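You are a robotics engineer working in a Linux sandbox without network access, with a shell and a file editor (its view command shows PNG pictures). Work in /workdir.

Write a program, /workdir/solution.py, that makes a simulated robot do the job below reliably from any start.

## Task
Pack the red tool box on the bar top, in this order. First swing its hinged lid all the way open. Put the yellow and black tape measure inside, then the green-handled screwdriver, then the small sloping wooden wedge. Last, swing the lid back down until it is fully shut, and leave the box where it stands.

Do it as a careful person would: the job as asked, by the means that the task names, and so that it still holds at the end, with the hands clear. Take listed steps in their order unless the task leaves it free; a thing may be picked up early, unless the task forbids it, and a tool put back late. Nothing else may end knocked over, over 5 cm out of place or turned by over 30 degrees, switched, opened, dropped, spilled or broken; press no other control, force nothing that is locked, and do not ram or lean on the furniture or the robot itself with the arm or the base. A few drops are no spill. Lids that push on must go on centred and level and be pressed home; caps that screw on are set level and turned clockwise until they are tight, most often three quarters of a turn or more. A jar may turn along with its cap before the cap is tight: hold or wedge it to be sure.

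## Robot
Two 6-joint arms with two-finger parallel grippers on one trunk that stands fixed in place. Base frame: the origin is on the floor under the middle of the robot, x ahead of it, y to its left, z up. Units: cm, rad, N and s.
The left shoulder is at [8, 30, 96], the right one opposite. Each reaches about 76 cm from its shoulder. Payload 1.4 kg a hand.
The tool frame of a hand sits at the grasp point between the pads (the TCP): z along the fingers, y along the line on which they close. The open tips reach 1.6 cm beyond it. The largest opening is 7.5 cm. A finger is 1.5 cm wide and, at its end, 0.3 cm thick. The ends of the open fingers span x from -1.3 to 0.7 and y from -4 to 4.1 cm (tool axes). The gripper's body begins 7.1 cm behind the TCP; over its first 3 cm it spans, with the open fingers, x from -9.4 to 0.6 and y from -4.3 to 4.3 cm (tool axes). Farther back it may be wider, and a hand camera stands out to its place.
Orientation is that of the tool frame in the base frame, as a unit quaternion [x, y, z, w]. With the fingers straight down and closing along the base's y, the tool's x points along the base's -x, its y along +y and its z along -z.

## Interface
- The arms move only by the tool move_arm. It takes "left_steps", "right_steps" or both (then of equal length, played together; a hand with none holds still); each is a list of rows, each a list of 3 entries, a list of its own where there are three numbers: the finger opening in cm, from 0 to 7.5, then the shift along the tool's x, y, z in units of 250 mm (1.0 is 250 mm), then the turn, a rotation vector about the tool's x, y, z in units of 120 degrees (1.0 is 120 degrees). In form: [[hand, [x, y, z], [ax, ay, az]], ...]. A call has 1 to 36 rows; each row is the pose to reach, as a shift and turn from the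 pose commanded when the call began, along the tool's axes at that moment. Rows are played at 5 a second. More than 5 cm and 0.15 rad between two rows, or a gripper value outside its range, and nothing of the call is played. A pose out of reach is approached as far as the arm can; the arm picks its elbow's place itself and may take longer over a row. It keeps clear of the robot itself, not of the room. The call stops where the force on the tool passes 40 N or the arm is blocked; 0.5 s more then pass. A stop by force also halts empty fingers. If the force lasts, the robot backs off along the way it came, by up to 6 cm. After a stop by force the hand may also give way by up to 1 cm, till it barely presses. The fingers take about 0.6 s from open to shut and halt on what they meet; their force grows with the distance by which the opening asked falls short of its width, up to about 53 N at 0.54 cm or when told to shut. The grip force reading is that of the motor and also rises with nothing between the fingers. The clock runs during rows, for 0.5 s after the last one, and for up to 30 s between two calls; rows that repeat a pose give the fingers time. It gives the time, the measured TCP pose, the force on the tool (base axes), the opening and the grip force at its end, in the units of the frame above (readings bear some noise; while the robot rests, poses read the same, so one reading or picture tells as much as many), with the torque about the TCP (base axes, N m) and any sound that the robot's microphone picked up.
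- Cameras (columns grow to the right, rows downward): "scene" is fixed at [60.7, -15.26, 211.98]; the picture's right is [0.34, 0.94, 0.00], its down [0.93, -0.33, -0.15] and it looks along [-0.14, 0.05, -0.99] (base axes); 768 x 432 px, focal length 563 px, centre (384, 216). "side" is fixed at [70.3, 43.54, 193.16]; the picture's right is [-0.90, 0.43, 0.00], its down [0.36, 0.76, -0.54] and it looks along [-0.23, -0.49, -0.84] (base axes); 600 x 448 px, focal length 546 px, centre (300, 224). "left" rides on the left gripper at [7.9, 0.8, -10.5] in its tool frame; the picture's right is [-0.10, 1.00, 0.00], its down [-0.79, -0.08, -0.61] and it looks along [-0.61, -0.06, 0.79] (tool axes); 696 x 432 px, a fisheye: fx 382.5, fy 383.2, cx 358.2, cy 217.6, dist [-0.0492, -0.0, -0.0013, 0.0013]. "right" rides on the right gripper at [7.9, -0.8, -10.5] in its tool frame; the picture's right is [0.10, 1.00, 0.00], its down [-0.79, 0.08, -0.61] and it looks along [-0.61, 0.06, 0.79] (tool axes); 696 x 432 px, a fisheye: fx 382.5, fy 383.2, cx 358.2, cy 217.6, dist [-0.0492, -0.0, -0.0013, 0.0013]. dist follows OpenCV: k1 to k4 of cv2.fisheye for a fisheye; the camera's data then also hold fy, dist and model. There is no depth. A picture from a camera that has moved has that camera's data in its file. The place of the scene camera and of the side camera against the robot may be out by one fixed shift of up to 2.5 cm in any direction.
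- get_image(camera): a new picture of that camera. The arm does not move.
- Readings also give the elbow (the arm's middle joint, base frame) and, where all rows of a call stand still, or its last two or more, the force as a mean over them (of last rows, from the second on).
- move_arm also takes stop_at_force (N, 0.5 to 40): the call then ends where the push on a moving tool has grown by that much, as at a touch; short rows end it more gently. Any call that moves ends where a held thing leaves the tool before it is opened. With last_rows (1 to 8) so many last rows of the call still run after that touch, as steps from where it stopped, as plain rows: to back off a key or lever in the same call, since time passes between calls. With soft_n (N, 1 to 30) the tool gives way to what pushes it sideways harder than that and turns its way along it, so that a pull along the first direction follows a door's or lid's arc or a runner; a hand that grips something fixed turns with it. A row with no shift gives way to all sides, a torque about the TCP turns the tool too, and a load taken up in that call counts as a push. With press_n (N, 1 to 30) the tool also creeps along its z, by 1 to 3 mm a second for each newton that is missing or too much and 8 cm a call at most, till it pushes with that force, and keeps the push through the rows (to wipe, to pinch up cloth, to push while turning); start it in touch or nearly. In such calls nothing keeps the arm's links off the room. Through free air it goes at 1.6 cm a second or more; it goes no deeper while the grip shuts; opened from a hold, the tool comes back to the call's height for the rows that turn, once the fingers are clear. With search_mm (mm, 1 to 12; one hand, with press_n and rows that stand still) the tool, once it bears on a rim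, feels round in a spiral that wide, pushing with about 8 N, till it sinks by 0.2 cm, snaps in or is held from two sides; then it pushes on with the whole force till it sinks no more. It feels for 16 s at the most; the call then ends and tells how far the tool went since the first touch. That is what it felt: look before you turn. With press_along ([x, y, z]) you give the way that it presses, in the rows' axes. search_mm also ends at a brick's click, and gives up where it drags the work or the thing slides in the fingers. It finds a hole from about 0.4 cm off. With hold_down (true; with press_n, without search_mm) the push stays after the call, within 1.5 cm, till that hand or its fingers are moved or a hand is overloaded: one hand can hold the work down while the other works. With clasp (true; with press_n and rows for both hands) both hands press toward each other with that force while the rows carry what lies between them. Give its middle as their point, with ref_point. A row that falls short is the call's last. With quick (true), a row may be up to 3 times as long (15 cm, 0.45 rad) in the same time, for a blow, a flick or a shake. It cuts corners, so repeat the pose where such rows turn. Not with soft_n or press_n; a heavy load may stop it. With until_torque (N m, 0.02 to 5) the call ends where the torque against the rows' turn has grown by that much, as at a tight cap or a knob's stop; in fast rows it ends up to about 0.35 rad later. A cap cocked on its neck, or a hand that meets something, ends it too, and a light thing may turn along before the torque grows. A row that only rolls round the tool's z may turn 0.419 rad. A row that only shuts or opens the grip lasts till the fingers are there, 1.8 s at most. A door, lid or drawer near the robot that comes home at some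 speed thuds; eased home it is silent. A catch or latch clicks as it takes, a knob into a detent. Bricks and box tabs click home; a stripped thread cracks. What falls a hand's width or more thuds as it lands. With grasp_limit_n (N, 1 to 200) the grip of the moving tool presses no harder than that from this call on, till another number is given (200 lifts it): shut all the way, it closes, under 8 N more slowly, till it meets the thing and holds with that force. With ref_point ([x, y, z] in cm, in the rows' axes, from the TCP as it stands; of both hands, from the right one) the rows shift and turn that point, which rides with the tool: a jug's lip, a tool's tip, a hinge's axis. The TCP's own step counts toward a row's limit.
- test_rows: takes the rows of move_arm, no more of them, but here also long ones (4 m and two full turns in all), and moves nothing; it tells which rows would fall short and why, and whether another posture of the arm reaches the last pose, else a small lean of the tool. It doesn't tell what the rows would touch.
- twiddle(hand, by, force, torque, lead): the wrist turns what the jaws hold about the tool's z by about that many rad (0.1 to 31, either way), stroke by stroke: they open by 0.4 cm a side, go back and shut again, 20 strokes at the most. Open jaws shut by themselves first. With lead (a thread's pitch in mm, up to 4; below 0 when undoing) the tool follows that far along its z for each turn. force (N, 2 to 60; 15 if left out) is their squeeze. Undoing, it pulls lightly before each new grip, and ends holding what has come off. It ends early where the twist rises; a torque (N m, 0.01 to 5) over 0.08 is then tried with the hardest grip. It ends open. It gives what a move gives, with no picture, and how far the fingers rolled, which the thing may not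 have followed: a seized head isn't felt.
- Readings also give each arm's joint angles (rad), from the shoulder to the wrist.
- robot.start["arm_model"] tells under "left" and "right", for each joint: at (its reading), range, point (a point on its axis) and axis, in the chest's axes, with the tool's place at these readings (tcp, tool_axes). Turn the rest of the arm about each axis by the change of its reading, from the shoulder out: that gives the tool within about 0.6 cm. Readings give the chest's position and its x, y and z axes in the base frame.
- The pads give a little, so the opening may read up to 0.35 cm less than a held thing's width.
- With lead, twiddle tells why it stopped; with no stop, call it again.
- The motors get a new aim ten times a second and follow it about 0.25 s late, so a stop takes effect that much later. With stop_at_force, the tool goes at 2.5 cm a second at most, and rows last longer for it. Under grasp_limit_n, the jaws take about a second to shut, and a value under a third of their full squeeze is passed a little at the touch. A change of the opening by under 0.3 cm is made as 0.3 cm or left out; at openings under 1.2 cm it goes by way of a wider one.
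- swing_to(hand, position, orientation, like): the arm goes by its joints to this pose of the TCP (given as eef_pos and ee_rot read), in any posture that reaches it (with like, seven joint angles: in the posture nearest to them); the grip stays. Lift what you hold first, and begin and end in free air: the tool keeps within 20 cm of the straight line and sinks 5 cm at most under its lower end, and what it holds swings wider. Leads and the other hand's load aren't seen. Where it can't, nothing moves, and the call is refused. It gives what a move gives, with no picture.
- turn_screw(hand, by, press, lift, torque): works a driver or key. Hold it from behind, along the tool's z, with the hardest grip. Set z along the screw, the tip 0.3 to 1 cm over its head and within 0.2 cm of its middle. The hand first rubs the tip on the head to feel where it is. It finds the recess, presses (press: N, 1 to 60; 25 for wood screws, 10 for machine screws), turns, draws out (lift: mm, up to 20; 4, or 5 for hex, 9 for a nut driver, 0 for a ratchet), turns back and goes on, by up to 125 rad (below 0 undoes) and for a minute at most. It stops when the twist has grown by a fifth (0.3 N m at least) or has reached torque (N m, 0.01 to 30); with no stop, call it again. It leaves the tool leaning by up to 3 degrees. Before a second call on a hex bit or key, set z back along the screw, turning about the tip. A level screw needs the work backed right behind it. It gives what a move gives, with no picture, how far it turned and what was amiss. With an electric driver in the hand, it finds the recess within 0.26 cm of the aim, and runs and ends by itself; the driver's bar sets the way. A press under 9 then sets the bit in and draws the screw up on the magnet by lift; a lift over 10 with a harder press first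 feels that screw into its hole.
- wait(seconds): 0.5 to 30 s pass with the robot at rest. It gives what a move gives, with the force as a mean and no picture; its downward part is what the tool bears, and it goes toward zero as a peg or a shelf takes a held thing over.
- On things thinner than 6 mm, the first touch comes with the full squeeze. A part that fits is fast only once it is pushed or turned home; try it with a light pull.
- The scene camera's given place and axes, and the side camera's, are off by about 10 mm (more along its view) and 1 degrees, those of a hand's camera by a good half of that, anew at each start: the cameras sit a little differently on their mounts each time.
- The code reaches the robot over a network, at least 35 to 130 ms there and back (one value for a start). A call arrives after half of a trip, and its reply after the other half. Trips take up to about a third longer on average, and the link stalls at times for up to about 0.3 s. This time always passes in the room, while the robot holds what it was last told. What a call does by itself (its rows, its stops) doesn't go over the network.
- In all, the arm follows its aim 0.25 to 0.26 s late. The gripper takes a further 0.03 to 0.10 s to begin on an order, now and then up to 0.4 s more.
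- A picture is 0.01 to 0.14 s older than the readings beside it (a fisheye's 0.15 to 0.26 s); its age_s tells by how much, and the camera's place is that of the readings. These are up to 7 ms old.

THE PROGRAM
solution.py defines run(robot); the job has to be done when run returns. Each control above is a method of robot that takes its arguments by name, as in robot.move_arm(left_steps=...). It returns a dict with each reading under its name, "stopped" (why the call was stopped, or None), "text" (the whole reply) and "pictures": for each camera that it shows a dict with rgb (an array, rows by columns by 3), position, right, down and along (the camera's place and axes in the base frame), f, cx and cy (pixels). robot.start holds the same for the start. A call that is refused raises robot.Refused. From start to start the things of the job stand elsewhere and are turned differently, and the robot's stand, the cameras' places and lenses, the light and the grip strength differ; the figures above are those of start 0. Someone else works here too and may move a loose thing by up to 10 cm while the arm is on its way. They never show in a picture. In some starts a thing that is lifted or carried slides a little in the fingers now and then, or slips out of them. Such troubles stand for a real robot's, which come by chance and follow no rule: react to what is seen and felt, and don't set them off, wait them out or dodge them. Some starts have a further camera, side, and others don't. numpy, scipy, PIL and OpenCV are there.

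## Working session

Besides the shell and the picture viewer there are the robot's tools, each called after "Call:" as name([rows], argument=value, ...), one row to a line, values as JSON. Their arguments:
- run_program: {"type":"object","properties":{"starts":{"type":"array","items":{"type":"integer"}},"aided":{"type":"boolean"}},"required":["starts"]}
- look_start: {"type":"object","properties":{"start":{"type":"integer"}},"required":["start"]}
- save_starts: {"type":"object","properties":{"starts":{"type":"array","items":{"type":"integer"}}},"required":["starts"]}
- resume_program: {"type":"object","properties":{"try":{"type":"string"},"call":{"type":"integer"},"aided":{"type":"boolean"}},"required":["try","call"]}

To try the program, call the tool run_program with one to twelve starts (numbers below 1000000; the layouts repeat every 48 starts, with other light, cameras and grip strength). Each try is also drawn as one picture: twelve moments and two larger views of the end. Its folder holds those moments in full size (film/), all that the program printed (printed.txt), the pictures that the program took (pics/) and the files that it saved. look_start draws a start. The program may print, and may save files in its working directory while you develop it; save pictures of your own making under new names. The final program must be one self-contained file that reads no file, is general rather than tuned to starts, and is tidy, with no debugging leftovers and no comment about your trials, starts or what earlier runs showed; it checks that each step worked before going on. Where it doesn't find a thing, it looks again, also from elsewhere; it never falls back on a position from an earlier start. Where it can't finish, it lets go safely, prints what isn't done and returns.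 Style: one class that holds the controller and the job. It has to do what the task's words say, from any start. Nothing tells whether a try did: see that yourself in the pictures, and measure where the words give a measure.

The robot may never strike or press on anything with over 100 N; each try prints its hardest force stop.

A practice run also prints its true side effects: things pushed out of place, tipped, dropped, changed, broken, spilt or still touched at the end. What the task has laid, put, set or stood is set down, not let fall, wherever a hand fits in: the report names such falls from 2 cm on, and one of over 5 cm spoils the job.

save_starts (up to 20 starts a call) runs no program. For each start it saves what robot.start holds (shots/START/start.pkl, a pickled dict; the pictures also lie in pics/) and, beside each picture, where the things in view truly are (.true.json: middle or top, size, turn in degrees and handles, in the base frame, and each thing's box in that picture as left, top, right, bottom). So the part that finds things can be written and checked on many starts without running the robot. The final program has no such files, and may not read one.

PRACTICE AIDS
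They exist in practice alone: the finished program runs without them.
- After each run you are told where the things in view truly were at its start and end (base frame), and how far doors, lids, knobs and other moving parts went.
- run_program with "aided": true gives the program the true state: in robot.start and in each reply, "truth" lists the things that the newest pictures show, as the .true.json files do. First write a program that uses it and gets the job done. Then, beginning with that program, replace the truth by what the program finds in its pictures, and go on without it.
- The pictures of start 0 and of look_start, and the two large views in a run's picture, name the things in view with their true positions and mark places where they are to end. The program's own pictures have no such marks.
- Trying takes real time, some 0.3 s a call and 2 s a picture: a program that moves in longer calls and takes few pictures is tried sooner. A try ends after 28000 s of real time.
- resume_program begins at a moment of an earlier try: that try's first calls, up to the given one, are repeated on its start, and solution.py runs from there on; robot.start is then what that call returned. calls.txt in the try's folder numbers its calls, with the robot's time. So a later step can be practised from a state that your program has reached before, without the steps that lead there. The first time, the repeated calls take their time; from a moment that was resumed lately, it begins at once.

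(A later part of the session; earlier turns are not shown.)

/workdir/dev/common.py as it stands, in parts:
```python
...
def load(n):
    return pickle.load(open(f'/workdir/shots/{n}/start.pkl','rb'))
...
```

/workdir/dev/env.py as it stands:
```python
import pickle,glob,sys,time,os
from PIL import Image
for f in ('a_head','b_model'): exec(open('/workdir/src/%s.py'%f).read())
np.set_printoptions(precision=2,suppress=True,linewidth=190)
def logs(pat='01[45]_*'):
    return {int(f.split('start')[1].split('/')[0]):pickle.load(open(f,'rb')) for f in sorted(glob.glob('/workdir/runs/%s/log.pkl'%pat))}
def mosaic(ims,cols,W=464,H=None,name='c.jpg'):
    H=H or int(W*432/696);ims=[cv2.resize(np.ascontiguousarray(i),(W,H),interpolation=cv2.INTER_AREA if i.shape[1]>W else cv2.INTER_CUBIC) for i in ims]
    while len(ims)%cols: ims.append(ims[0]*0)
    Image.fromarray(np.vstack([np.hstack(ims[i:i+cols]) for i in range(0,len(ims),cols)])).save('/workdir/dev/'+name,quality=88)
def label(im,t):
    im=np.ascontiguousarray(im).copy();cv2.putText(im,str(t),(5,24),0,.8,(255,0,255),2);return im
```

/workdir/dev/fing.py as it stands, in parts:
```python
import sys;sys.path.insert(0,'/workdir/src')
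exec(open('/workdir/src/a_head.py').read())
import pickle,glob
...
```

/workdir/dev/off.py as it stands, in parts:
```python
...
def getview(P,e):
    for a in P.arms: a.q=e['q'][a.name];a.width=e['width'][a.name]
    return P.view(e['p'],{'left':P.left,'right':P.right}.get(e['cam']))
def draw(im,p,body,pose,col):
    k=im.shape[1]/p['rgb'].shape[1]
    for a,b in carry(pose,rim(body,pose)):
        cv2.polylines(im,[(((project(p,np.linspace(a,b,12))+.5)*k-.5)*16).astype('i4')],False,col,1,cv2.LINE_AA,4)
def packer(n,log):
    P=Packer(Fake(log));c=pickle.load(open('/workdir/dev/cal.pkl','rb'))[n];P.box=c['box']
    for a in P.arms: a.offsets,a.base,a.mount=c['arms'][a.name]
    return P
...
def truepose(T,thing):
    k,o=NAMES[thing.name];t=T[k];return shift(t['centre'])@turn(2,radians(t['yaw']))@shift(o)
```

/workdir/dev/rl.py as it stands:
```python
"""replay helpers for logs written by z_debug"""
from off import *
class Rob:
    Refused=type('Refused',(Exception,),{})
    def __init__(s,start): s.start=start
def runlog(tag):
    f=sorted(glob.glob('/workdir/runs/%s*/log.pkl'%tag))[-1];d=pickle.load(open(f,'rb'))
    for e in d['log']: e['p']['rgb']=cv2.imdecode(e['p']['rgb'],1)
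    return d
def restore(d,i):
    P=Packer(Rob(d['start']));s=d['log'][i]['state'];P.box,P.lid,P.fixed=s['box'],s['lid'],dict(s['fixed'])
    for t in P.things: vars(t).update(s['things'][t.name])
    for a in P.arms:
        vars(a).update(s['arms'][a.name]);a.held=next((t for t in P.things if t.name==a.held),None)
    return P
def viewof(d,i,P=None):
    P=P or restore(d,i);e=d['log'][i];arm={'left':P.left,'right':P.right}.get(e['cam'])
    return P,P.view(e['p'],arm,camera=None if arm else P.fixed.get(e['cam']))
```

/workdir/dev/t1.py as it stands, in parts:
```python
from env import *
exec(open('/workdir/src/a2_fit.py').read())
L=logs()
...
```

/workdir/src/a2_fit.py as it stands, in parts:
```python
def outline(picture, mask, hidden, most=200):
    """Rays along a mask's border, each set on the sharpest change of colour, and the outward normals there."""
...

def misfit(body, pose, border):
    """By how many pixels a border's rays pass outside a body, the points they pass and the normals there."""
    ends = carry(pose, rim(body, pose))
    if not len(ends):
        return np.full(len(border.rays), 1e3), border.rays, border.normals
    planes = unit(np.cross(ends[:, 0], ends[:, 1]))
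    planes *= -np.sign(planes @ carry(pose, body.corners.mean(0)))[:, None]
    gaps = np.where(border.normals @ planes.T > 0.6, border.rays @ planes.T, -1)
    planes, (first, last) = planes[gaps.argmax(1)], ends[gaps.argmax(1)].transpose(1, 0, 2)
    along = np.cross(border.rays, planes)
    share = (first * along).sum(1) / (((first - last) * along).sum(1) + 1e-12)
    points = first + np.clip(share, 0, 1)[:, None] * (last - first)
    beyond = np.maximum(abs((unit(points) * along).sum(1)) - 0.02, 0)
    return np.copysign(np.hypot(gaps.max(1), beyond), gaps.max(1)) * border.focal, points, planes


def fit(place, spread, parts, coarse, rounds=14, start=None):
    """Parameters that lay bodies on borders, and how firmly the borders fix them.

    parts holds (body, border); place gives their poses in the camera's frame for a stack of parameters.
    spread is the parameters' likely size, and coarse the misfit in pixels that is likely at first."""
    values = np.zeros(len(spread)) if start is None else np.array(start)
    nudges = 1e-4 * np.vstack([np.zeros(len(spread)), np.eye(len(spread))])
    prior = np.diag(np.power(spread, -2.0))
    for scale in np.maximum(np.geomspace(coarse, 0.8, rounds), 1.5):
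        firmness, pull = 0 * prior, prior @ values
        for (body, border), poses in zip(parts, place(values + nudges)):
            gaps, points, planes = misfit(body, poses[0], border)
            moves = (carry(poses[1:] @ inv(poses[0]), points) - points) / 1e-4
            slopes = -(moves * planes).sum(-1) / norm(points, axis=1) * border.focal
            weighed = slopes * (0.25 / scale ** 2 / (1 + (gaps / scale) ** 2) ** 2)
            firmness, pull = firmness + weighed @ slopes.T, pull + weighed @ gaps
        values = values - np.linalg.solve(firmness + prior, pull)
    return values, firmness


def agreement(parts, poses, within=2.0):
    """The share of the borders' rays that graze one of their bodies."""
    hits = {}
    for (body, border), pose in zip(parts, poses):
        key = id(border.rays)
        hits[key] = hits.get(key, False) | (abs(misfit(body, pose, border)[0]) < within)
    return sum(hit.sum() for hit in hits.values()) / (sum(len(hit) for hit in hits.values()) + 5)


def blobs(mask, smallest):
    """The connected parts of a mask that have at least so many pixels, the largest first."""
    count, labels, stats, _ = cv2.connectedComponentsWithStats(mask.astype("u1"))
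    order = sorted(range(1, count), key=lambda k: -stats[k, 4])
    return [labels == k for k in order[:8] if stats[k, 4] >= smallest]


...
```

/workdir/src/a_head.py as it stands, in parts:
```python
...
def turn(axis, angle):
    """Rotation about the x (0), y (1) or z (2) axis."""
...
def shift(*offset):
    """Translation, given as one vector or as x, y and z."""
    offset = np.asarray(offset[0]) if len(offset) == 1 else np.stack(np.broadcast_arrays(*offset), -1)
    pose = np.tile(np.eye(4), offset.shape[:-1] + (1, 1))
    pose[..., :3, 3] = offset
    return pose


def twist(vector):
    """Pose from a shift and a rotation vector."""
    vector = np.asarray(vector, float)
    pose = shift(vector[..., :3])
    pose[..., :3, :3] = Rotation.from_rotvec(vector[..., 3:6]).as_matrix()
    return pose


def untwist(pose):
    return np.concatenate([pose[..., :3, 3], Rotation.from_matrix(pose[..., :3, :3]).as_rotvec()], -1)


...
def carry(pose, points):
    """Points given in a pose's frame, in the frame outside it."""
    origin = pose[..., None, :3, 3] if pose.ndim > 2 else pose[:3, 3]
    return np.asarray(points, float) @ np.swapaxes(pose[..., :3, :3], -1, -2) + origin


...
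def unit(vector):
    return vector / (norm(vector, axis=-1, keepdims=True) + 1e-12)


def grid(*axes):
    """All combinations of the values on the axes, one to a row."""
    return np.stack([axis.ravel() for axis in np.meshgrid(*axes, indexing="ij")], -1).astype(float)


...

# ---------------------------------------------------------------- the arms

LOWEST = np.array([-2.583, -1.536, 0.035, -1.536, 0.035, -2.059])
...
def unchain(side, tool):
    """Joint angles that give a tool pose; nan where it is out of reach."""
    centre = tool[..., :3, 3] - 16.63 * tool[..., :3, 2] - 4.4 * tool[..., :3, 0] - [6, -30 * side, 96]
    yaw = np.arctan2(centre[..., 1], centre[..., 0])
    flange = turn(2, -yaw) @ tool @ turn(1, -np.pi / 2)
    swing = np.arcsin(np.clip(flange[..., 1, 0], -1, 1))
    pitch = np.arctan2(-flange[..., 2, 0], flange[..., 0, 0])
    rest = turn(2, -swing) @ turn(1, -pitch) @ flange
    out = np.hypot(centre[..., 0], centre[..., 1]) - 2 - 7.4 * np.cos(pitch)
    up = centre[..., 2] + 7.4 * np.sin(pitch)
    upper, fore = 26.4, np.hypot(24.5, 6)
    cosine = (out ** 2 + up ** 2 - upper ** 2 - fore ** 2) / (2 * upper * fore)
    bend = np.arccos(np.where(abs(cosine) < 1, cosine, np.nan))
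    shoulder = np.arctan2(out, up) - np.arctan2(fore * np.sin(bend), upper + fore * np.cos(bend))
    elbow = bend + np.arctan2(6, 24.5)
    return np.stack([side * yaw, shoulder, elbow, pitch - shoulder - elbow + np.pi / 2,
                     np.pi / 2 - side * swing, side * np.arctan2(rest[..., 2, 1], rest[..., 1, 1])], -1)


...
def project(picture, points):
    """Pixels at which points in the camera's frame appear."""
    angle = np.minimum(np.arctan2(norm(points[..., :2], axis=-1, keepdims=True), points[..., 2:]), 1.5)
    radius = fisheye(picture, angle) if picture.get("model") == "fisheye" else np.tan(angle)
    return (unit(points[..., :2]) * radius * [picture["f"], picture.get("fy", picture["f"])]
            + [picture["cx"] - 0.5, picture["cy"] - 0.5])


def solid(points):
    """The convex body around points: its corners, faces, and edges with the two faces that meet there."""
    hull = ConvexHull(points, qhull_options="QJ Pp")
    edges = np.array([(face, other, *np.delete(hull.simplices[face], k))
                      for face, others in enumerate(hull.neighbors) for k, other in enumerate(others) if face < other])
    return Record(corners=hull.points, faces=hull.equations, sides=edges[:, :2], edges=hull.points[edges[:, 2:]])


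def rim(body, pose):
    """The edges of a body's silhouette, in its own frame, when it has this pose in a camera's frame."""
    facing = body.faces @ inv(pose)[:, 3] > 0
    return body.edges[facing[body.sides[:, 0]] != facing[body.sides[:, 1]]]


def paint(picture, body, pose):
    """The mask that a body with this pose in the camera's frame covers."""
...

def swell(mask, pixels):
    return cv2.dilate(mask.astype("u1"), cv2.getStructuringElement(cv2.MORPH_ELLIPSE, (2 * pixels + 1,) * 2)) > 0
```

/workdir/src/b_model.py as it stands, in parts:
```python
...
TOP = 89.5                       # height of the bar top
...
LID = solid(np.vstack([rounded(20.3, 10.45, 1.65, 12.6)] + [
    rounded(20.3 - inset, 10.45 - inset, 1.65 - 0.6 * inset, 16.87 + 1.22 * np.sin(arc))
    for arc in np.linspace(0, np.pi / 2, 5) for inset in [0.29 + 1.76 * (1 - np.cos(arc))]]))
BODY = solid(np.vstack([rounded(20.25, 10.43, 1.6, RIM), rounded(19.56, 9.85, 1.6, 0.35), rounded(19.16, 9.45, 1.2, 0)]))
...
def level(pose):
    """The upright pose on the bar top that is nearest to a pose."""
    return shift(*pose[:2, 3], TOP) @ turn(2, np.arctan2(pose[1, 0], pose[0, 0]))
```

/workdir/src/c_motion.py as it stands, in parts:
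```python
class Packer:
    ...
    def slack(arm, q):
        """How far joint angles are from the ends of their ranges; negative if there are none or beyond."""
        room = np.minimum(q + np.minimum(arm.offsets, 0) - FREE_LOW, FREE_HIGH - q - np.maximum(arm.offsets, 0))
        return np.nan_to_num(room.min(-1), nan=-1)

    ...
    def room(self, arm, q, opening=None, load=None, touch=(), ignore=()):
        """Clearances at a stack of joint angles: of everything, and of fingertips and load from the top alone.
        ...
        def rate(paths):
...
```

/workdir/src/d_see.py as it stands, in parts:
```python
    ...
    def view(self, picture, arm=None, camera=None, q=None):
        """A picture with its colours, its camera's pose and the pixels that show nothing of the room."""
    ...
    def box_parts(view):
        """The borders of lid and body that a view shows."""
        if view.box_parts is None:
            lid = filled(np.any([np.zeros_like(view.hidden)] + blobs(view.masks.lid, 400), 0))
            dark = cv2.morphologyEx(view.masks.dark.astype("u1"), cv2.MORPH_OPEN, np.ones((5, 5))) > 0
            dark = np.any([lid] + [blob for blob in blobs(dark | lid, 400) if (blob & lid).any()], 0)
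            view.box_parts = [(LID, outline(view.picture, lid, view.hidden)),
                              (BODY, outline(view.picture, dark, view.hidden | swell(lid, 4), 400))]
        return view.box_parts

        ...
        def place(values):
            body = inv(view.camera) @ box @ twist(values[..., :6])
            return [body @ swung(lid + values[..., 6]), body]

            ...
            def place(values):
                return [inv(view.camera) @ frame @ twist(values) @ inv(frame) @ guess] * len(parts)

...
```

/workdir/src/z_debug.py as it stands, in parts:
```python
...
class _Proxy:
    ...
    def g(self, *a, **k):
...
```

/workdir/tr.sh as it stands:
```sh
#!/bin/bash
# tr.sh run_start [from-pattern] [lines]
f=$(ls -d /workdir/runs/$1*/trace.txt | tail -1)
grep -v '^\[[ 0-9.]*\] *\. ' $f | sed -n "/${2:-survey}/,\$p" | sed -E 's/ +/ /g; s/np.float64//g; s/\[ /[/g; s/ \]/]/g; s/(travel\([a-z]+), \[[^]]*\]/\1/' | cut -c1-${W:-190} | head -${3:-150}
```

```bash
cd /workdir; ./tr.sh 018_start47 '> pack' 48; ./tr.sh 018_start21 '> pack' 24
```

```text
[70 149.7] > pack(tape measure)
[70 149.7] > locate(tape measure)
[71 149.7] picture 21 left
[71 149.7] = sight(view, tape measure) -> True <[50.04 35.26 92.35] z[-0.01 -0. 1.]> yaw 11 | err [-1.66 0.36 0.65] 12 deg 
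[71 149.7] < locate -> None <[50.04 35.26 92.35] z[-0.01 -0. 1.]> yaw 11 | err [-1.66 0.36 0.65] 12 deg 
[71 149.7] > plan(tape measure)
[71 149.7] = landings(left, tape measure, arr(46, 4, 4), 7.50) -> n=162 [0.1 0.12 0.2] 
[71 149.7] = landings(right, tape measure, arr(46, 4, 4), 7.50) -> n=123 [0.08 0.28 0.4] 
[71 149.7] < plan -> move(left direct cost 0.5) 
[71 149.7] > pick(left, tape measure, rec, 40)
[72 152.6] = grip(left, 7.50) -> None miss [-0.1 0.07 -0.03 -0. -0. -0.] w 7.50 
[73 155.4] = travel(left) -> True miss [0. -0.09 -0. 0. -0. 0.] w 7.50 
[74 155.4] picture 22 left
[74 155.4] = sight(view, tape measure) -> False <[50.04 35.26 92.35] z[-0.01 -0. 1.]> yaw 11 | err [-1.66 0.36 0.65] 12 deg 
[74 155.4] = confirm(left, tape measure) -> False 
[74 155.4] < pick -> False 
[74 155.4] > locate(tape measure)
[75 155.4] picture 23 left
[75 155.4] = sight(view, tape measure) -> False <[50.04 35.26 92.35] z[-0.01 -0. 1.]> yaw 11 | err [-1.66 0.36 0.65] 12 deg 
[75 155.4] = shows_inside(view, tape measure) -> False 
[76 159.9] = travel(left) -> True miss [-0.09 0.28 0.06 -0. 0. -0.] w 7.50 
[77 159.9] picture 24 left
[77 159.9] = sight(view, tape measure) -> True <[50.19 35.15 92.44] z[-0.01 -0. 1.]> yaw 12 | err [-1.51 0.25 0.74] 11 deg 
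[77 159.9] < locate -> None <[50.19 35.15 92.44] z[-0.01 -0. 1.]> yaw 12 | err [-1.51 0.25 0.74] 11 deg 
[77 159.9] > plan(tape measure)
[77 159.9] = landings(left, tape measure, arr(46, 4, 4), 7.50) -> n=162 [0.07 0.18 0.18] 
[77 159.9] = landings(right, tape measure, arr(46, 4, 4), 7.50) -> n=148 [0.08 0.1 0.11] 
[77 159.9] < plan -> move(left direct cost 0.5) 
[77 159.9] > pick(left, tape measure, rec, 38)
[78 162.7] = grip(left, 7.50) -> None miss [-0.1 0.23 0.06 -0. 0. -0.] w 7.50 
[79 165.4] = travel(left) -> True miss [0.18 0.07 0.02 0. -0. 0.] w 7.50 
[80 165.4] picture 25 left
[80 165.4] = sight(view, tape measure) -> False <[50.19 35.15 92.44] z[-0.01 -0. 1.]> yaw 12 | err [-1.51 0.25 0.74] 11 deg 
[80 165.4] = confirm(left, tape measure) -> False 
[80 165.4] < pick -> False 
[80 165.4] > locate(tape measure)
[81 165.4] picture 26 left
[81 165.4] = sight(view, tape measure) -> False <[50.19 35.15 92.44] z[-0.01 -0. 1.]> yaw 12 | err [-1.51 0.25 0.74] 11 deg 
[81 165.4] = shows_inside(view, tape measure) -> False 
[82 169.6] = travel(left) -> True miss [-0.09 0.23 -0.19 0. 0. 0.] w 7.50 
[83 169.6] picture 27 left
[83 169.6] = sight(view, tape measure) -> True <[50.12 35.2 92.49] z[-0.01 -0. 1.]> yaw 11 | err [-1.58 0.3 0.79] 12 deg 
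[83 169.6] < locate -> None <[50.12 35.2 92.49] z[-0.01 -0. 1.]> yaw 11 | err [-1.58 0.3 0.79] 12 deg 
[83 169.6] > plan(tape measure)
[83 169.6] = landings(left, tape measure, arr(46, 4, 4), 7.50) -> n=200 [0.05 0.09 0.24] 
[83 169.6] = landings(right, tape measure, arr(46, 4, 4), 7.50) -> n=105 [0.23 0.31 0.48] 
[83 169.6] < plan -> move(left direct cost 0.5) 
[83 169.6] > pick(left, tape measure, rec, 40)
[67 147.5] > pack(tape measure)
[67 147.5] > locate(tape measure)
[68 147.5] picture 21 left
[68 147.5] = sight(view, tape measure) -> True <[48.05 37.58 92.2] z[-0.01 0. 1.]> yaw -10 | err [-0.95 -0.32 0.5] 5 deg 
[68 147.5] < locate -> None <[48.05 37.58 92.2] z[-0.01 0. 1.]> yaw -10 | err [-0.95 -0.32 0.5] 5 deg 
[68 147.5] > plan(tape measure)
[68 147.5] = landings(left, tape measure, arr(46, 4, 4), 7.50) -> n=88 [0.29 0.39 0.49] 
[68 147.5] = landings(right, tape measure, arr(46, 4, 4), 7.50) -> n=26 [0.42 0.72 0.89] 
[68 147.5] < plan -> move(left direct cost 1.4) 
[68 147.5] > pick(left, tape measure, rec, 38)
[69 150.2] = grip(left, 7.50) -> None miss [-0.08 -0.01 -0.2 -0. -0.01 -0.] w 7.49 
[70 152.8] = travel(left) -> True miss [-0.04 -0.09 -0.07 0.01 -0. -0.] w 7.49 
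[71 152.8] picture 22 left
[71 152.8] = sight(view, tape measure) -> False <[48.05 37.58 92.2] z[-0.01 0. 1.]> yaw -10 | err [-0.95 -0.32 0.5] 5 deg 
[71 152.8] = confirm(left, tape measure) -> False 
[71 152.8] < pick -> False 
[71 152.8] > locate(tape measure)
[72 152.8] picture 23 left
[72 152.8] = sight(view, tape measure) -> False <[48.05 37.58 92.2] z[-0.01 0. 1.]> yaw -10 | err [-0.95 -0.32 0.5] 5 deg 
[72 152.8] = shows_inside(view, tape measure) -> False 
[73 156.8] = travel(left) -> True miss [-0.1 -0.02 0.05 0. 0. -0.] w 7.49 
[74 156.8] picture 24 left
[74 156.8] = sight(view, tape measure) -> True <[47.94 37.53 92.27] z[-0.01 0. 1.]> yaw -9 | err [-1.06 -0.37 0.57] 6 deg 
[74 156.8] < locate -> None <[47.94 37.53 92.27] z[-0.01 0. 1.]> yaw -9 | err [-1.06 -0.37 0.57] 6 deg 
```

```bash
cd /workdir/dev; cat > t14.py <<'EOF'
from rl import *
ims=[]
for tag,idx in (('018_start47',(21,22)),('018_start21',(21,22))):
    d=runlog(tag)
    for i in idx:
        P,v=viewof(d,i);im=v.picture['rgb'].copy();th=P.things[0]
        if th.pose is not None:
            for b,_ in th.marks[:3]: draw(im,v.picture,b,inv(v.camera)@th.pose,(0,255,255))
        ims.append(im)
mosaic(ims,2,696)
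EOF
OMP_NUM_THREADS=1 python t14.py
```

```text
(no output)
```

View /workdir/dev/c.jpg

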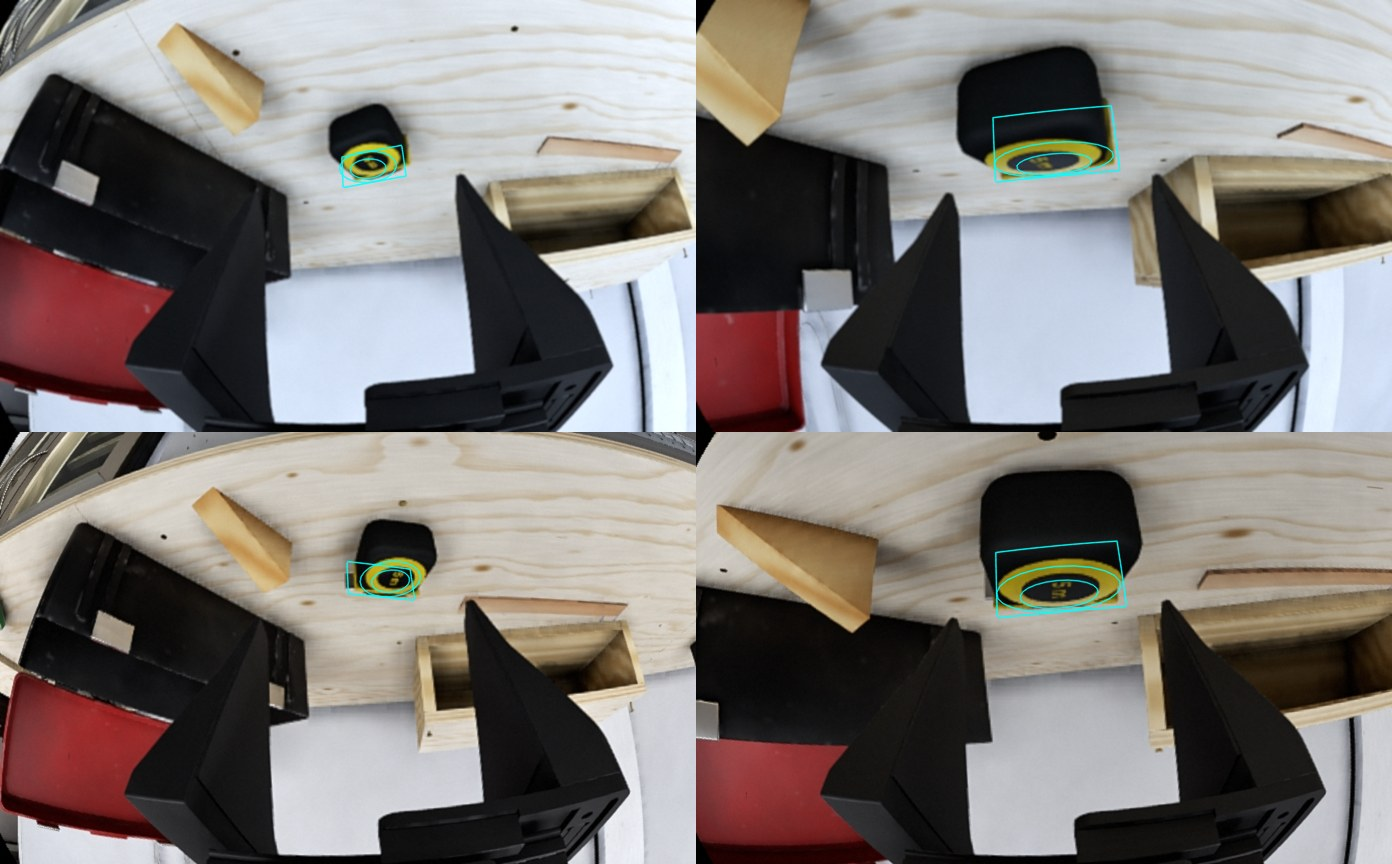

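```bash
cd /workdir/dev; cat > t15.py <<'EOF'
from off import *
L=logs();ims=[]
for n,log in L.items():
    P=packer(n,log);T=log[-1]['truth'];tb=T['tool box']['centre']
    W=P.box@turn(2,radians(-30))@shift(-tb[0],-tb[1],-TOP);th=P.things[0];O=W@truepose(T,th)
    best=None
    for e in log:
        if e['cam'] not in('left','right'): continue
        v=getview(P,e);c=carry(inv(v.camera),O[:3,3]);px=project(v.picture,c).astype(int)
        if 60<px[0]<636 and 60<px[1]<330 and not v.hidden[px[1],px[0]] and (best is None or norm(c)<best[0]): best=(norm(c),v,px)
    r=int(382*6.5/best[0]);px=best[2];im=cv2.copyMakeBorder(best[1].picture['rgb'],200,200,200,200,0)[px[1]+200-r:px[1]+200+r,px[0]+200-r:px[0]+200+r]
    im=(255*(im/255.)**.55).astype('u1')
    ims.append(label(cv2.resize(im,(340,340),interpolation=cv2.INTER_CUBIC),'%d %.0f'%(n,best[0])))
mosaic(ims,4,340,340)
EOF
OMP_NUM_THREADS=1 python t15.py; cat t6.py | head -50
```

```text
from off import *
L=logs()
def circle(r,n=24):
    a=np.arange(n)*2*np.pi/n;return np.c_[np.cos(a),np.sin(a)]*r/np.cos(np.pi/n)**.67
def disc(x,r,z): return solid(np.vstack([np.c_[circle(r)+[x,0],np.full(24,z+d)] for d in (0,-.03)]))
def tape(s):
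    C=s[:12].reshape(4,3);c,rv,R,rh,zr,b0,b1,bw,bz,zh,bz0=s[12:];xr=0
    case=solid(np.vstack([np.c_[circle(r-i,20)+[x,y],np.full(20,w*(c-rv+rv*np.sin(t)))] for x,y,r in C for t in np.linspace(0,np.pi/2,3) for i in [rv*(1-np.cos(t))] for w in(1,-1)]))
    return [(case,'both',1),(disc(xr,R,zr),'yellow',1),(disc(xr,rh,zh),'yellow',-1),(solid(grid((b0,b1),(-bw,bw),(-bz0,bz))),'yellow',1),(solid(grid((b0,b1),(-bw,bw),(bz-.2,bz))),'yellow',1)]
def screw(s):
    x0,x1,x2,r,r2=s
    return [(solid(np.vstack([np.c_[np.full(12,x),circle(q,12)] for x,q in((x0,r),(x1,r),(x2,r2))])),'green',1)]
def wedge(s):
    a,b,c,t=s
    return [(solid([(x,y,z) for x,z in((-a,-2.5),(a,-2.5),(a,c),(-a,-2.5+t)) for y in(-b,b)]),'wood',1)]
CF={'tape measure':(tape,[2.2,1.3,1.8,2.6,-2.1,1.4,-2.4,-1.9,1.6,-2.2,1.6,1.8,2.15,.7,3.02,1.88,2.25,2.68,3.04,3.6,2.25,2.4,1.8]),'cross head screwdriver':(screw,[-11,-2.2,-1,1.28,.6]),'pine wedge':(wedge,[5.5,1.8,2.5,.1])}
nm=sys.argv[1];nm=[k for k in CF if nm in k][0];mk,s=CF[nm];s=np.array(s,float);V=[]
for n in L:
    P=packer(n,L[n])
    for e in L[n]:
        if nm in e['tag']:
            v=getview(P,e);t=e['truth'][nm];tb=np.array(e['truth']['tool box']['centre'])
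            O=P.box@turn(2,radians(-30))@shift(np.array(t['centre'])-[*tb[:2],TOP])@turn(2,radians(t['yaw']))
            F=mk(s);near=swell(paint(v.picture,F[0][0],inv(v.camera)@O),40)
            v.masks.both=v.masks.dark|cv2.morphologyEx((v.masks.yellow|v.masks.dark).astype('u1'),cv2.MORPH_CLOSE,np.ones((5,5))).astype(bool)
            B={k:outline(v.picture,getattr(v.masks,k),v.hidden|~near,250) for k in set(f[1] for f in F)}
            V.append(Record(n=n,v=v,O=O,B=B,x=np.zeros(6)))
def parts(F,B): return [(b,B[k] if sg>0 else Record(rays=B[k].rays,normals=-B[k].normals,focal=B[k].focal)) for b,k,sg in F]
def pose(w,x):
    c=w.O[:3,3];return inv(w.v.camera)@shift(c)@twist(x)@shift(-c)@w.O
SP=[2,2,1,.012,.012,.1]
def refit(F,coarse):
    for w in V: w.x=fit(lambda x:[pose(w,x)]*len(F),SP,parts(F,w.B),coarse,14,w.x)[0]
def res(F,w,x): return np.concatenate([misfit(b,pose(w,x),o)[0] for b,o in parts(F,w.B)])
refit(mk(s),25);s0=s.copy()
for it in range(14):
    F=mk(s);mods=[mk(s+.01*e) for e in np.eye(len(s))];H=np.eye(len(s))*30.;g=(s-s0)*5.
    for w in V:
        r=res(F,w,w.x);W=1/(1+(r/1.5)**2)**2/4
        Js=np.array([(res(m,w,w.x)-r)/.01 for m in mods]).T;Jv=np.array([(res(F,w,w.x+e*1e-4)-r)/1e-4 for e in np.eye(6)]).T
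        W*=(abs(Js).max(1)<100)&(abs(Jv).max(1)<2000)
        pr=np.diag(np.power([2,2,.3,.012,.012,.03],-2.));A=Jv.T@(Jv*W[:,None])+pr;Bm=Js.T@(Jv*W[:,None])
        H+=Js.T@(Js*W[:,None])-Bm@np.linalg.solve(A,Bm.T);g+=Js.T@(W*r)-Bm@np.linalg.solve(A,Jv.T@(W*r)+pr@w.x)
    s=s-np.clip(np.linalg.solve(H,g),-.3,.3);refit(mk(s),3);print(s)
F=mk(s);X=np.array([w.x for w in V])*[1,1,1,57,57,57];print('mean',X.mean(0),'sd',X.std(0));print(np.array([agreement(parts(F,w.B),[pose(w,w.x)]*len(F)) for w in V]))
ims=[]
for w in V[::len(V)//8][:8]:
    im=cv2.resize(w.v.picture['rgb'],None,fx=2,fy=2,interpolation=cv2.INTER_CUBIC)
    for (b,_,_),c in zip(F,((0,255,255),(255,0,0),(255,0,0),(0,0,255),(255,0,255))): draw(im,w.v.picture,b,pose(w,w.x),c)
    c=(project(w.v.picture,carry(pose(w,w.x),F[0][0].corners.mean(0)))*2).astype(int);ims.append(np.pad(im,((240,240),(240,240),(0,0)))[c[1]:c[1]+480,c[0]:c[0]+480])
```

View /workdir/dev/c.jpg

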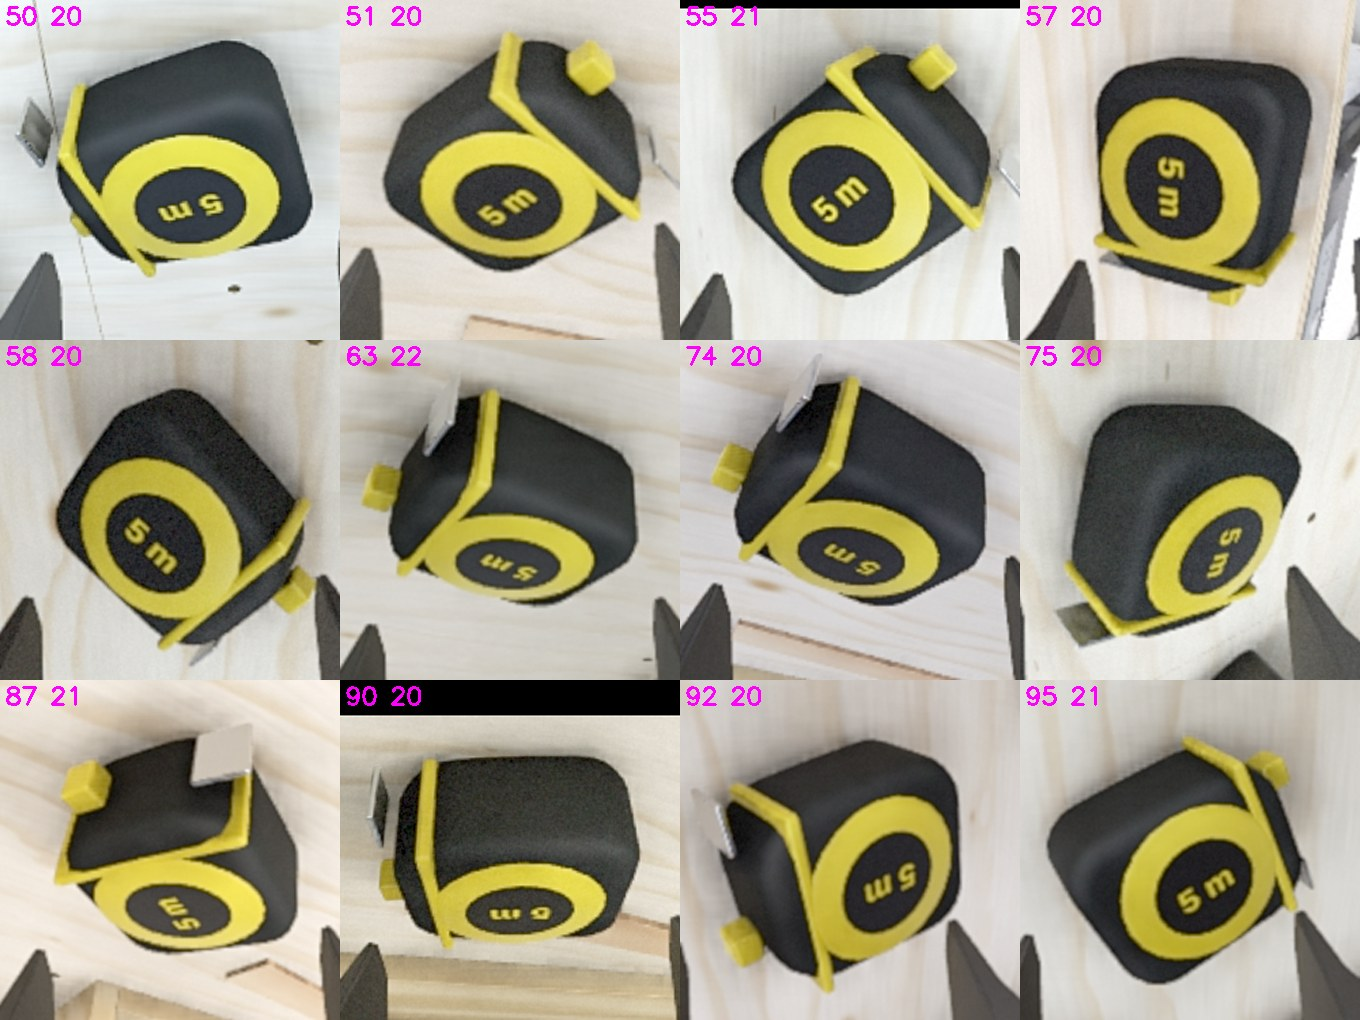

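```bash
cd /workdir; mkdir -p old; cp -r src old/src_ctx4a; python - <<'EOF'
import re
def sub(p,a,b,cnt=1):
    s=open(p).read();assert a in s,(p,a);open(p,'w').write(s.replace(a,b) if cnt==0 else s.replace(a,b,cnt))
def between(p,a,b,new):
    s=open(p).read();i=s.index(a);j=s.index(b,i) if b else len(s);open(p,'w').write(s[:i]+new+s[j:])
p='src/a_head.py'
sub(p,'''"""Joint angles that give a tool pose; nan where it is out of reach."""''','''"""Joint angles that give a tool pose; the farther it is out of reach, the more the elbow overstretches."""''')
sub(p,'bend = np.arccos(np.where(abs(cosine) < 1, cosine, np.nan))','bend = np.arccos(np.clip(cosine, -1, 1))')
sub(p,'elbow = bend + np.arctan2(6, 24.5)\n    return np.stack([side * yaw, shoulder, elbow, pitch','elbow = bend + np.arctan2(6, 24.5)\n    return np.stack([side * yaw, shoulder, elbow - np.maximum(cosine - 1, 0), pitch')
sub(p,'''    return Record(corners=hull.points, faces=hull.equations, sides=edges[:, :2], edges=hull.points[edges[:, 2:]])
''','''    return Record(corners=hull.points, faces=hull.equations, planes=np.unique(hull.equations.round(3), axis=0),
                  sides=edges[:, :2], edges=hull.points[edges[:, 2:]])
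''')
sub(p,'''def swell(mask''','''def nearness(body, poses, directions):
    """One over the distance at which rays meet a body, for a stack of its poses in the camera's frame; else 0."""
    planes = body.planes @ inv(poses)
    slopes, front = -planes[..., :3] / planes[..., 3:], planes[..., 3:] > 0
    directions = np.c_[directions, np.ones(len(directions))].T.astype("f4")
    entries = (np.concatenate([slopes * front, ~front], -1).astype("f4") @ directions).min(-2)
    exits = (np.concatenate([slopes * ~front, 0 * front], -1).astype("f4") @ directions).max(-2)
    return entries * (entries > exits)


def swell(mask''')
sub(p,'''    return cv2.dilate(mask.astype("u1"), cv2.getStructuringElement(cv2.MORPH_ELLIPSE, (2 * pixels + 1,) * 2)) > 0
''','''    return cv2.distanceTransform((~mask).astype("u1"), cv2.DIST_L2, 5) < pixels + 0.5


def opened(mask, pixels):
    """A mask without its specks and thin lines."""
    return cv2.morphologyEx(mask.astype("u1"), cv2.MORPH_OPEN, np.ones((pixels, pixels))) > 0
''')
sub(p,'''# ---------------------------------------------------------------- the arms
''','''def climb(random, rate, samples, spread, rounds, keep=None, brood=12):
    """Improves rows of parameters, or the best few of them, by ever smaller random changes; the best come first.

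    rate gives the costs of rows, and spread is the size of the first changes.  Returns the rows and their costs."""
    costs = rate(samples)
    order = np.argsort(costs)[:keep]
    values, costs, strides = samples[order], costs[order], 0 * samples[order]
    for size in np.geomspace(1, 0.1, rounds):
        boldness, momentum = random.uniform(0, 1.4, (2, brood, len(values), 1))
        tries = values + size * boldness * spread * random.normal(size=(brood, *values.shape)) + momentum * strides
        rated = rate(tries.reshape(-1, values.shape[1])).reshape(brood, -1)
        strides = (tries[rated.argmin(0), np.arange(len(values))] - values) * (rated.min(0) < costs)[:, None]
        values, costs = values + strides, np.minimum(costs, rated.min(0))
    return values[np.argsort(costs)], np.sort(costs)


def short(value, enough):
    """By how much a value falls short."""
    return np.maximum(enough - value, 0)


# ---------------------------------------------------------------- the arms
''')
p='src/a2_fit.py'
between(p,'def misfit(','def fit(','''def graze(body, pose, border):
    """By how many pixels a border's rays pass outside a body, the points they pass and the normals there."""
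    ends = carry(pose, rim(body, pose))
    if not len(ends):
        return np.full(len(border.rays), 1e3), border.rays, border.normals
    planes = unit(np.cross(ends[:, 0], ends[:, 1]))
    planes *= -np.sign(planes @ carry(pose, body.corners.mean(0)))[:, None]
    gaps = np.where(border.normals @ planes.T > 0.6, border.rays @ planes.T, -1)
    planes, (first, last) = planes[gaps.argmax(1)], ends[gaps.argmax(1)].transpose(1, 0, 2)
    along = np.cross(border.rays, planes)
    share = (first * along).sum(1) / (((first - last) * along).sum(1) + 1e-12)
    points = first + np.clip(share, 0, 1)[:, None] * (last - first)
    beyond = np.maximum(abs((unit(points) * along).sum(1)) - 0.02, 0)
    return np.copysign(np.hypot(gaps.max(1), beyond), gaps.max(1)) * border.focal, points, planes


def misfit(bodies, pose, border):
    """The same for whichever of several bodies each ray passes most closely."""
    gaps, points, planes = map(np.array, zip(*[graze(body, pose, border) for body in bodies]))
    nearest = abs(gaps).argmin(0), np.arange(len(border.rays))
    return gaps[nearest], points[nearest], planes[nearest]


''')
sub(p,'parts holds (body, border)','parts holds (bodies, border)')
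sub(p,'''for (body, border), poses in zip(parts, place(values + nudges)):
            gaps, points, planes = misfit(body, poses[0], border)''','''for (bodies, border), poses in zip(parts, place(values + nudges)):
            gaps, points, planes = misfit(bodies, poses[0], border)''')
between(p,'def agreement(','def blobs(','''def agreement(parts, poses, within=2.0):
    """The share of the borders' rays that graze their bodies."""
    gaps = np.concatenate([misfit(bodies, pose, border)[0] for (bodies, border), pose in zip(parts, poses)])
    return (abs(gaps) < within).sum() / (len(gaps) + 5)


''')
p='src/d_see.py'
sub(p,'dark = cv2.morphologyEx(view.masks.dark.astype("u1"), cv2.MORPH_OPEN, np.ones((5, 5))) > 0','dark = opened(view.masks.dark, 5)')
sub(p,'[(LID, outline','[([LID], outline');sub(p,'(BODY, outline','([BODY], outline')
sub('src/c_motion.py','return np.nan_to_num(room.min(-1), nan=-1)','return room.min(-1)')
sub('src/c_motion.py','negative if there are none or beyond','negative if they are beyond')
EOF
cd dev; cat > t6.py <<'EOF'
from rl import *
L=logs()
def circle(r,n=24):
    a=np.arange(n)*2*np.pi/n;return np.c_[np.cos(a),np.sin(a)]*r/np.cos(np.pi/n)**.67
def disc(x,r,z): return solid(np.vstack([np.c_[circle(r)+[x,0],np.full(24,z+d)] for d in (0,-.03)]))
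def tape(s):
    C=s[:12].reshape(4,3);c,rv,R,rh,zr,b0,b1,bw,bz,zh,bz0,l1,ly0,ly1,lz=s[12:];xr=0
    case=solid(np.vstack([np.c_[circle(r-i,20)+[x,y],np.full(20,w*(c-rv+rv*np.sin(t)))] for x,y,r in C for t in np.linspace(0,np.pi/2,3) for i in [rv*(1-np.cos(t))] for w in(1,-1)]))
    band=solid(grid((b0,b1),(-bw,bw),(-bz0,bz)));lock=solid(grid((4.1,l1),(ly0,ly1),(-lz,lz)))
    return [([case,band,lock],'both',1),([disc(xr,R,zr),band,solid(grid((b0,b1),(-bw,bw),(bz-.2,bz))),lock],'yellow',1),([disc(xr,rh,zh)],'yellow',-1)]
s=np.array([1.95,1.01,2.2,2.03,-1.43,2.12,-2.17,-1.78,1.79,-2.33,1.95,1.64,2.18,.78,3.0,1.88,2.22,2.66,3.02,3.6,2.24,2.39,1.74,5.1,.65,1.7,.5]);mk=tape;nm='tape measure';V=[]
def add(n,P,v,T):
    t=T[nm];tb=np.array(T['tool box']['centre'])
    O=level(P.box)@turn(2,radians(-180-T['tool box']['yaw']))@shift(np.array(t['centre'])-[*tb[:2],TOP])@turn(2,radians(t['yaw']))
    F=mk(s);near=swell(paint(v.picture,F[0][0][0],inv(v.camera)@O),40)
    v.masks.both=v.masks.dark|cv2.morphologyEx((v.masks.yellow|v.masks.dark).astype('u1'),cv2.MORPH_CLOSE,np.ones((5,5))).astype(bool)
    B={k:outline(v.picture,getattr(v.masks,k),v.hidden|~near,250) for k in set(f[1] for f in F)}
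    V.append(Record(n=n,v=v,O=O,B=B,x=np.zeros(6)))
for n in L:
    P=packer(n,L[n])
    for e in L[n]:
        if nm in e['tag']: add(n,P,getview(P,e),e['truth'])
for tag in ('018_start47','018_start21'):
    d=runlog(tag)
    for i in (22,25,28): add(tag,*viewof(d,i),d['log'][i]['truth'])
def parts(F,B): return [(b,B[k] if sg>0 else Record(rays=B[k].rays,normals=-B[k].normals,focal=B[k].focal)) for b,k,sg in F]
def pose(w,x):
    c=w.O[:3,3];return inv(w.v.camera)@shift(c)@twist(x)@shift(-c)@w.O
SP=[2,2,1,.012,.012,.1]
def refit(F,coarse):
    for w in V: w.x=fit(lambda x:[pose(w,x)]*len(F),SP,parts(F,w.B),coarse,14,w.x)[0]
def res(F,w,x): return np.concatenate([misfit(b,pose(w,x),o)[0] for b,o in parts(F,w.B)])
refit(mk(s),25);s0=s.copy()
for it in range(8):
    F=mk(s);mods=[mk(s+.01*e) for e in np.eye(len(s))];H=np.eye(len(s))*30.;g=(s-s0)*5.;H[19,19]+=1e5;g[19]+=1e5*(s[19]-3.6)
    for w in V:
        r=res(F,w,w.x);W=1/(1+(r/1.5)**2)**2/4
        Js=np.array([(res(m,w,w.x)-r)/.01 for m in mods]).T;Jv=np.array([(res(F,w,w.x+e*1e-4)-r)/1e-4 for e in np.eye(6)]).T
        W*=(abs(Js).max(1)<100)&(abs(Jv).max(1)<2000)
        pr=np.diag(np.power([2,2,.3,.012,.012,.03],-2.));A=Jv.T@(Jv*W[:,None])+pr;Bm=Js.T@(Jv*W[:,None])
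        H+=Js.T@(Js*W[:,None])-Bm@np.linalg.solve(A,Bm.T);g+=Js.T@(W*r)-Bm@np.linalg.solve(A,Jv.T@(W*r)+pr@w.x)
    s=s-np.clip(np.linalg.solve(H,g),-.3,.3);refit(mk(s),3)
print(s)
F=mk(s);X=np.array([w.x for w in V])*[1,1,1,57,57,57];print('mean',X.mean(0),'sd',X.std(0));print(np.array([agreement(parts(F,w.B)[:1],[pose(w,w.x)]) for w in V]))
print('local',np.mean([untwist(inv(w.O)@w.v.camera@pose(w,w.x)) for w in V],0))
ims=[]
for w in (V[::len(V)//6][:6]+V[-4:-2]):
    im=cv2.resize(w.v.picture['rgb'],None,fx=2,fy=2,interpolation=cv2.INTER_CUBIC)
    for (bs,_,_),c in zip(F,((0,255,255),(255,0,0),(255,0,255))):
        for b in bs: draw(im,w.v.picture,b,pose(w,w.x),c)
    c=(project(w.v.picture,carry(pose(w,w.x),F[0][0][0].corners.mean(0)))*2).astype(int);ims.append(np.pad(im,((240,240),(240,240),(0,0)))[c[1]:c[1]+480,c[0]:c[0]+480])
mosaic(ims,4,360,360)
EOF
python - <<'EOF'
import pickle
c=pickle.load(open('cal_0.pkl','rb'));c.update(pickle.load(open('cal_1.pkl','rb')));pickle.dump(c,open('cal.pkl','wb'))
EOF
time OMP_NUM_THREADS=1 python t6.py
```

```text
[ 1.95  1.02  2.28  2.03 -1.39  2.21 -2.2  -1.81  1.84 -2.39  1.99  1.69  2.23  0.82  3.05  1.91  2.27  2.7   3.08  3.6   2.27  2.44  1.84  5.31  0.69  1.81  0.63]
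mean [-0.5  -0.    0.05  0.25 -0.03 -0.62] sd [0.42 0.28 0.24 0.22 0.18 0.65]
[0.71 0.79 0.92 0.9  0.74 0.87 0.75 0.87 0.77 0.79 0.85 0.79 0.85 0.88 0.67 0.78 0.62 0.86 0.73 0.72 0.8  0.75 0.9  0.88 0.79 0.75 0.81 0.79 0.78 0.74]
local [-0.22 -0.15  0.05 -0.    0.   -0.01]
real	0m46.743s
user	0m44.699s
sys	0m1.596s
```

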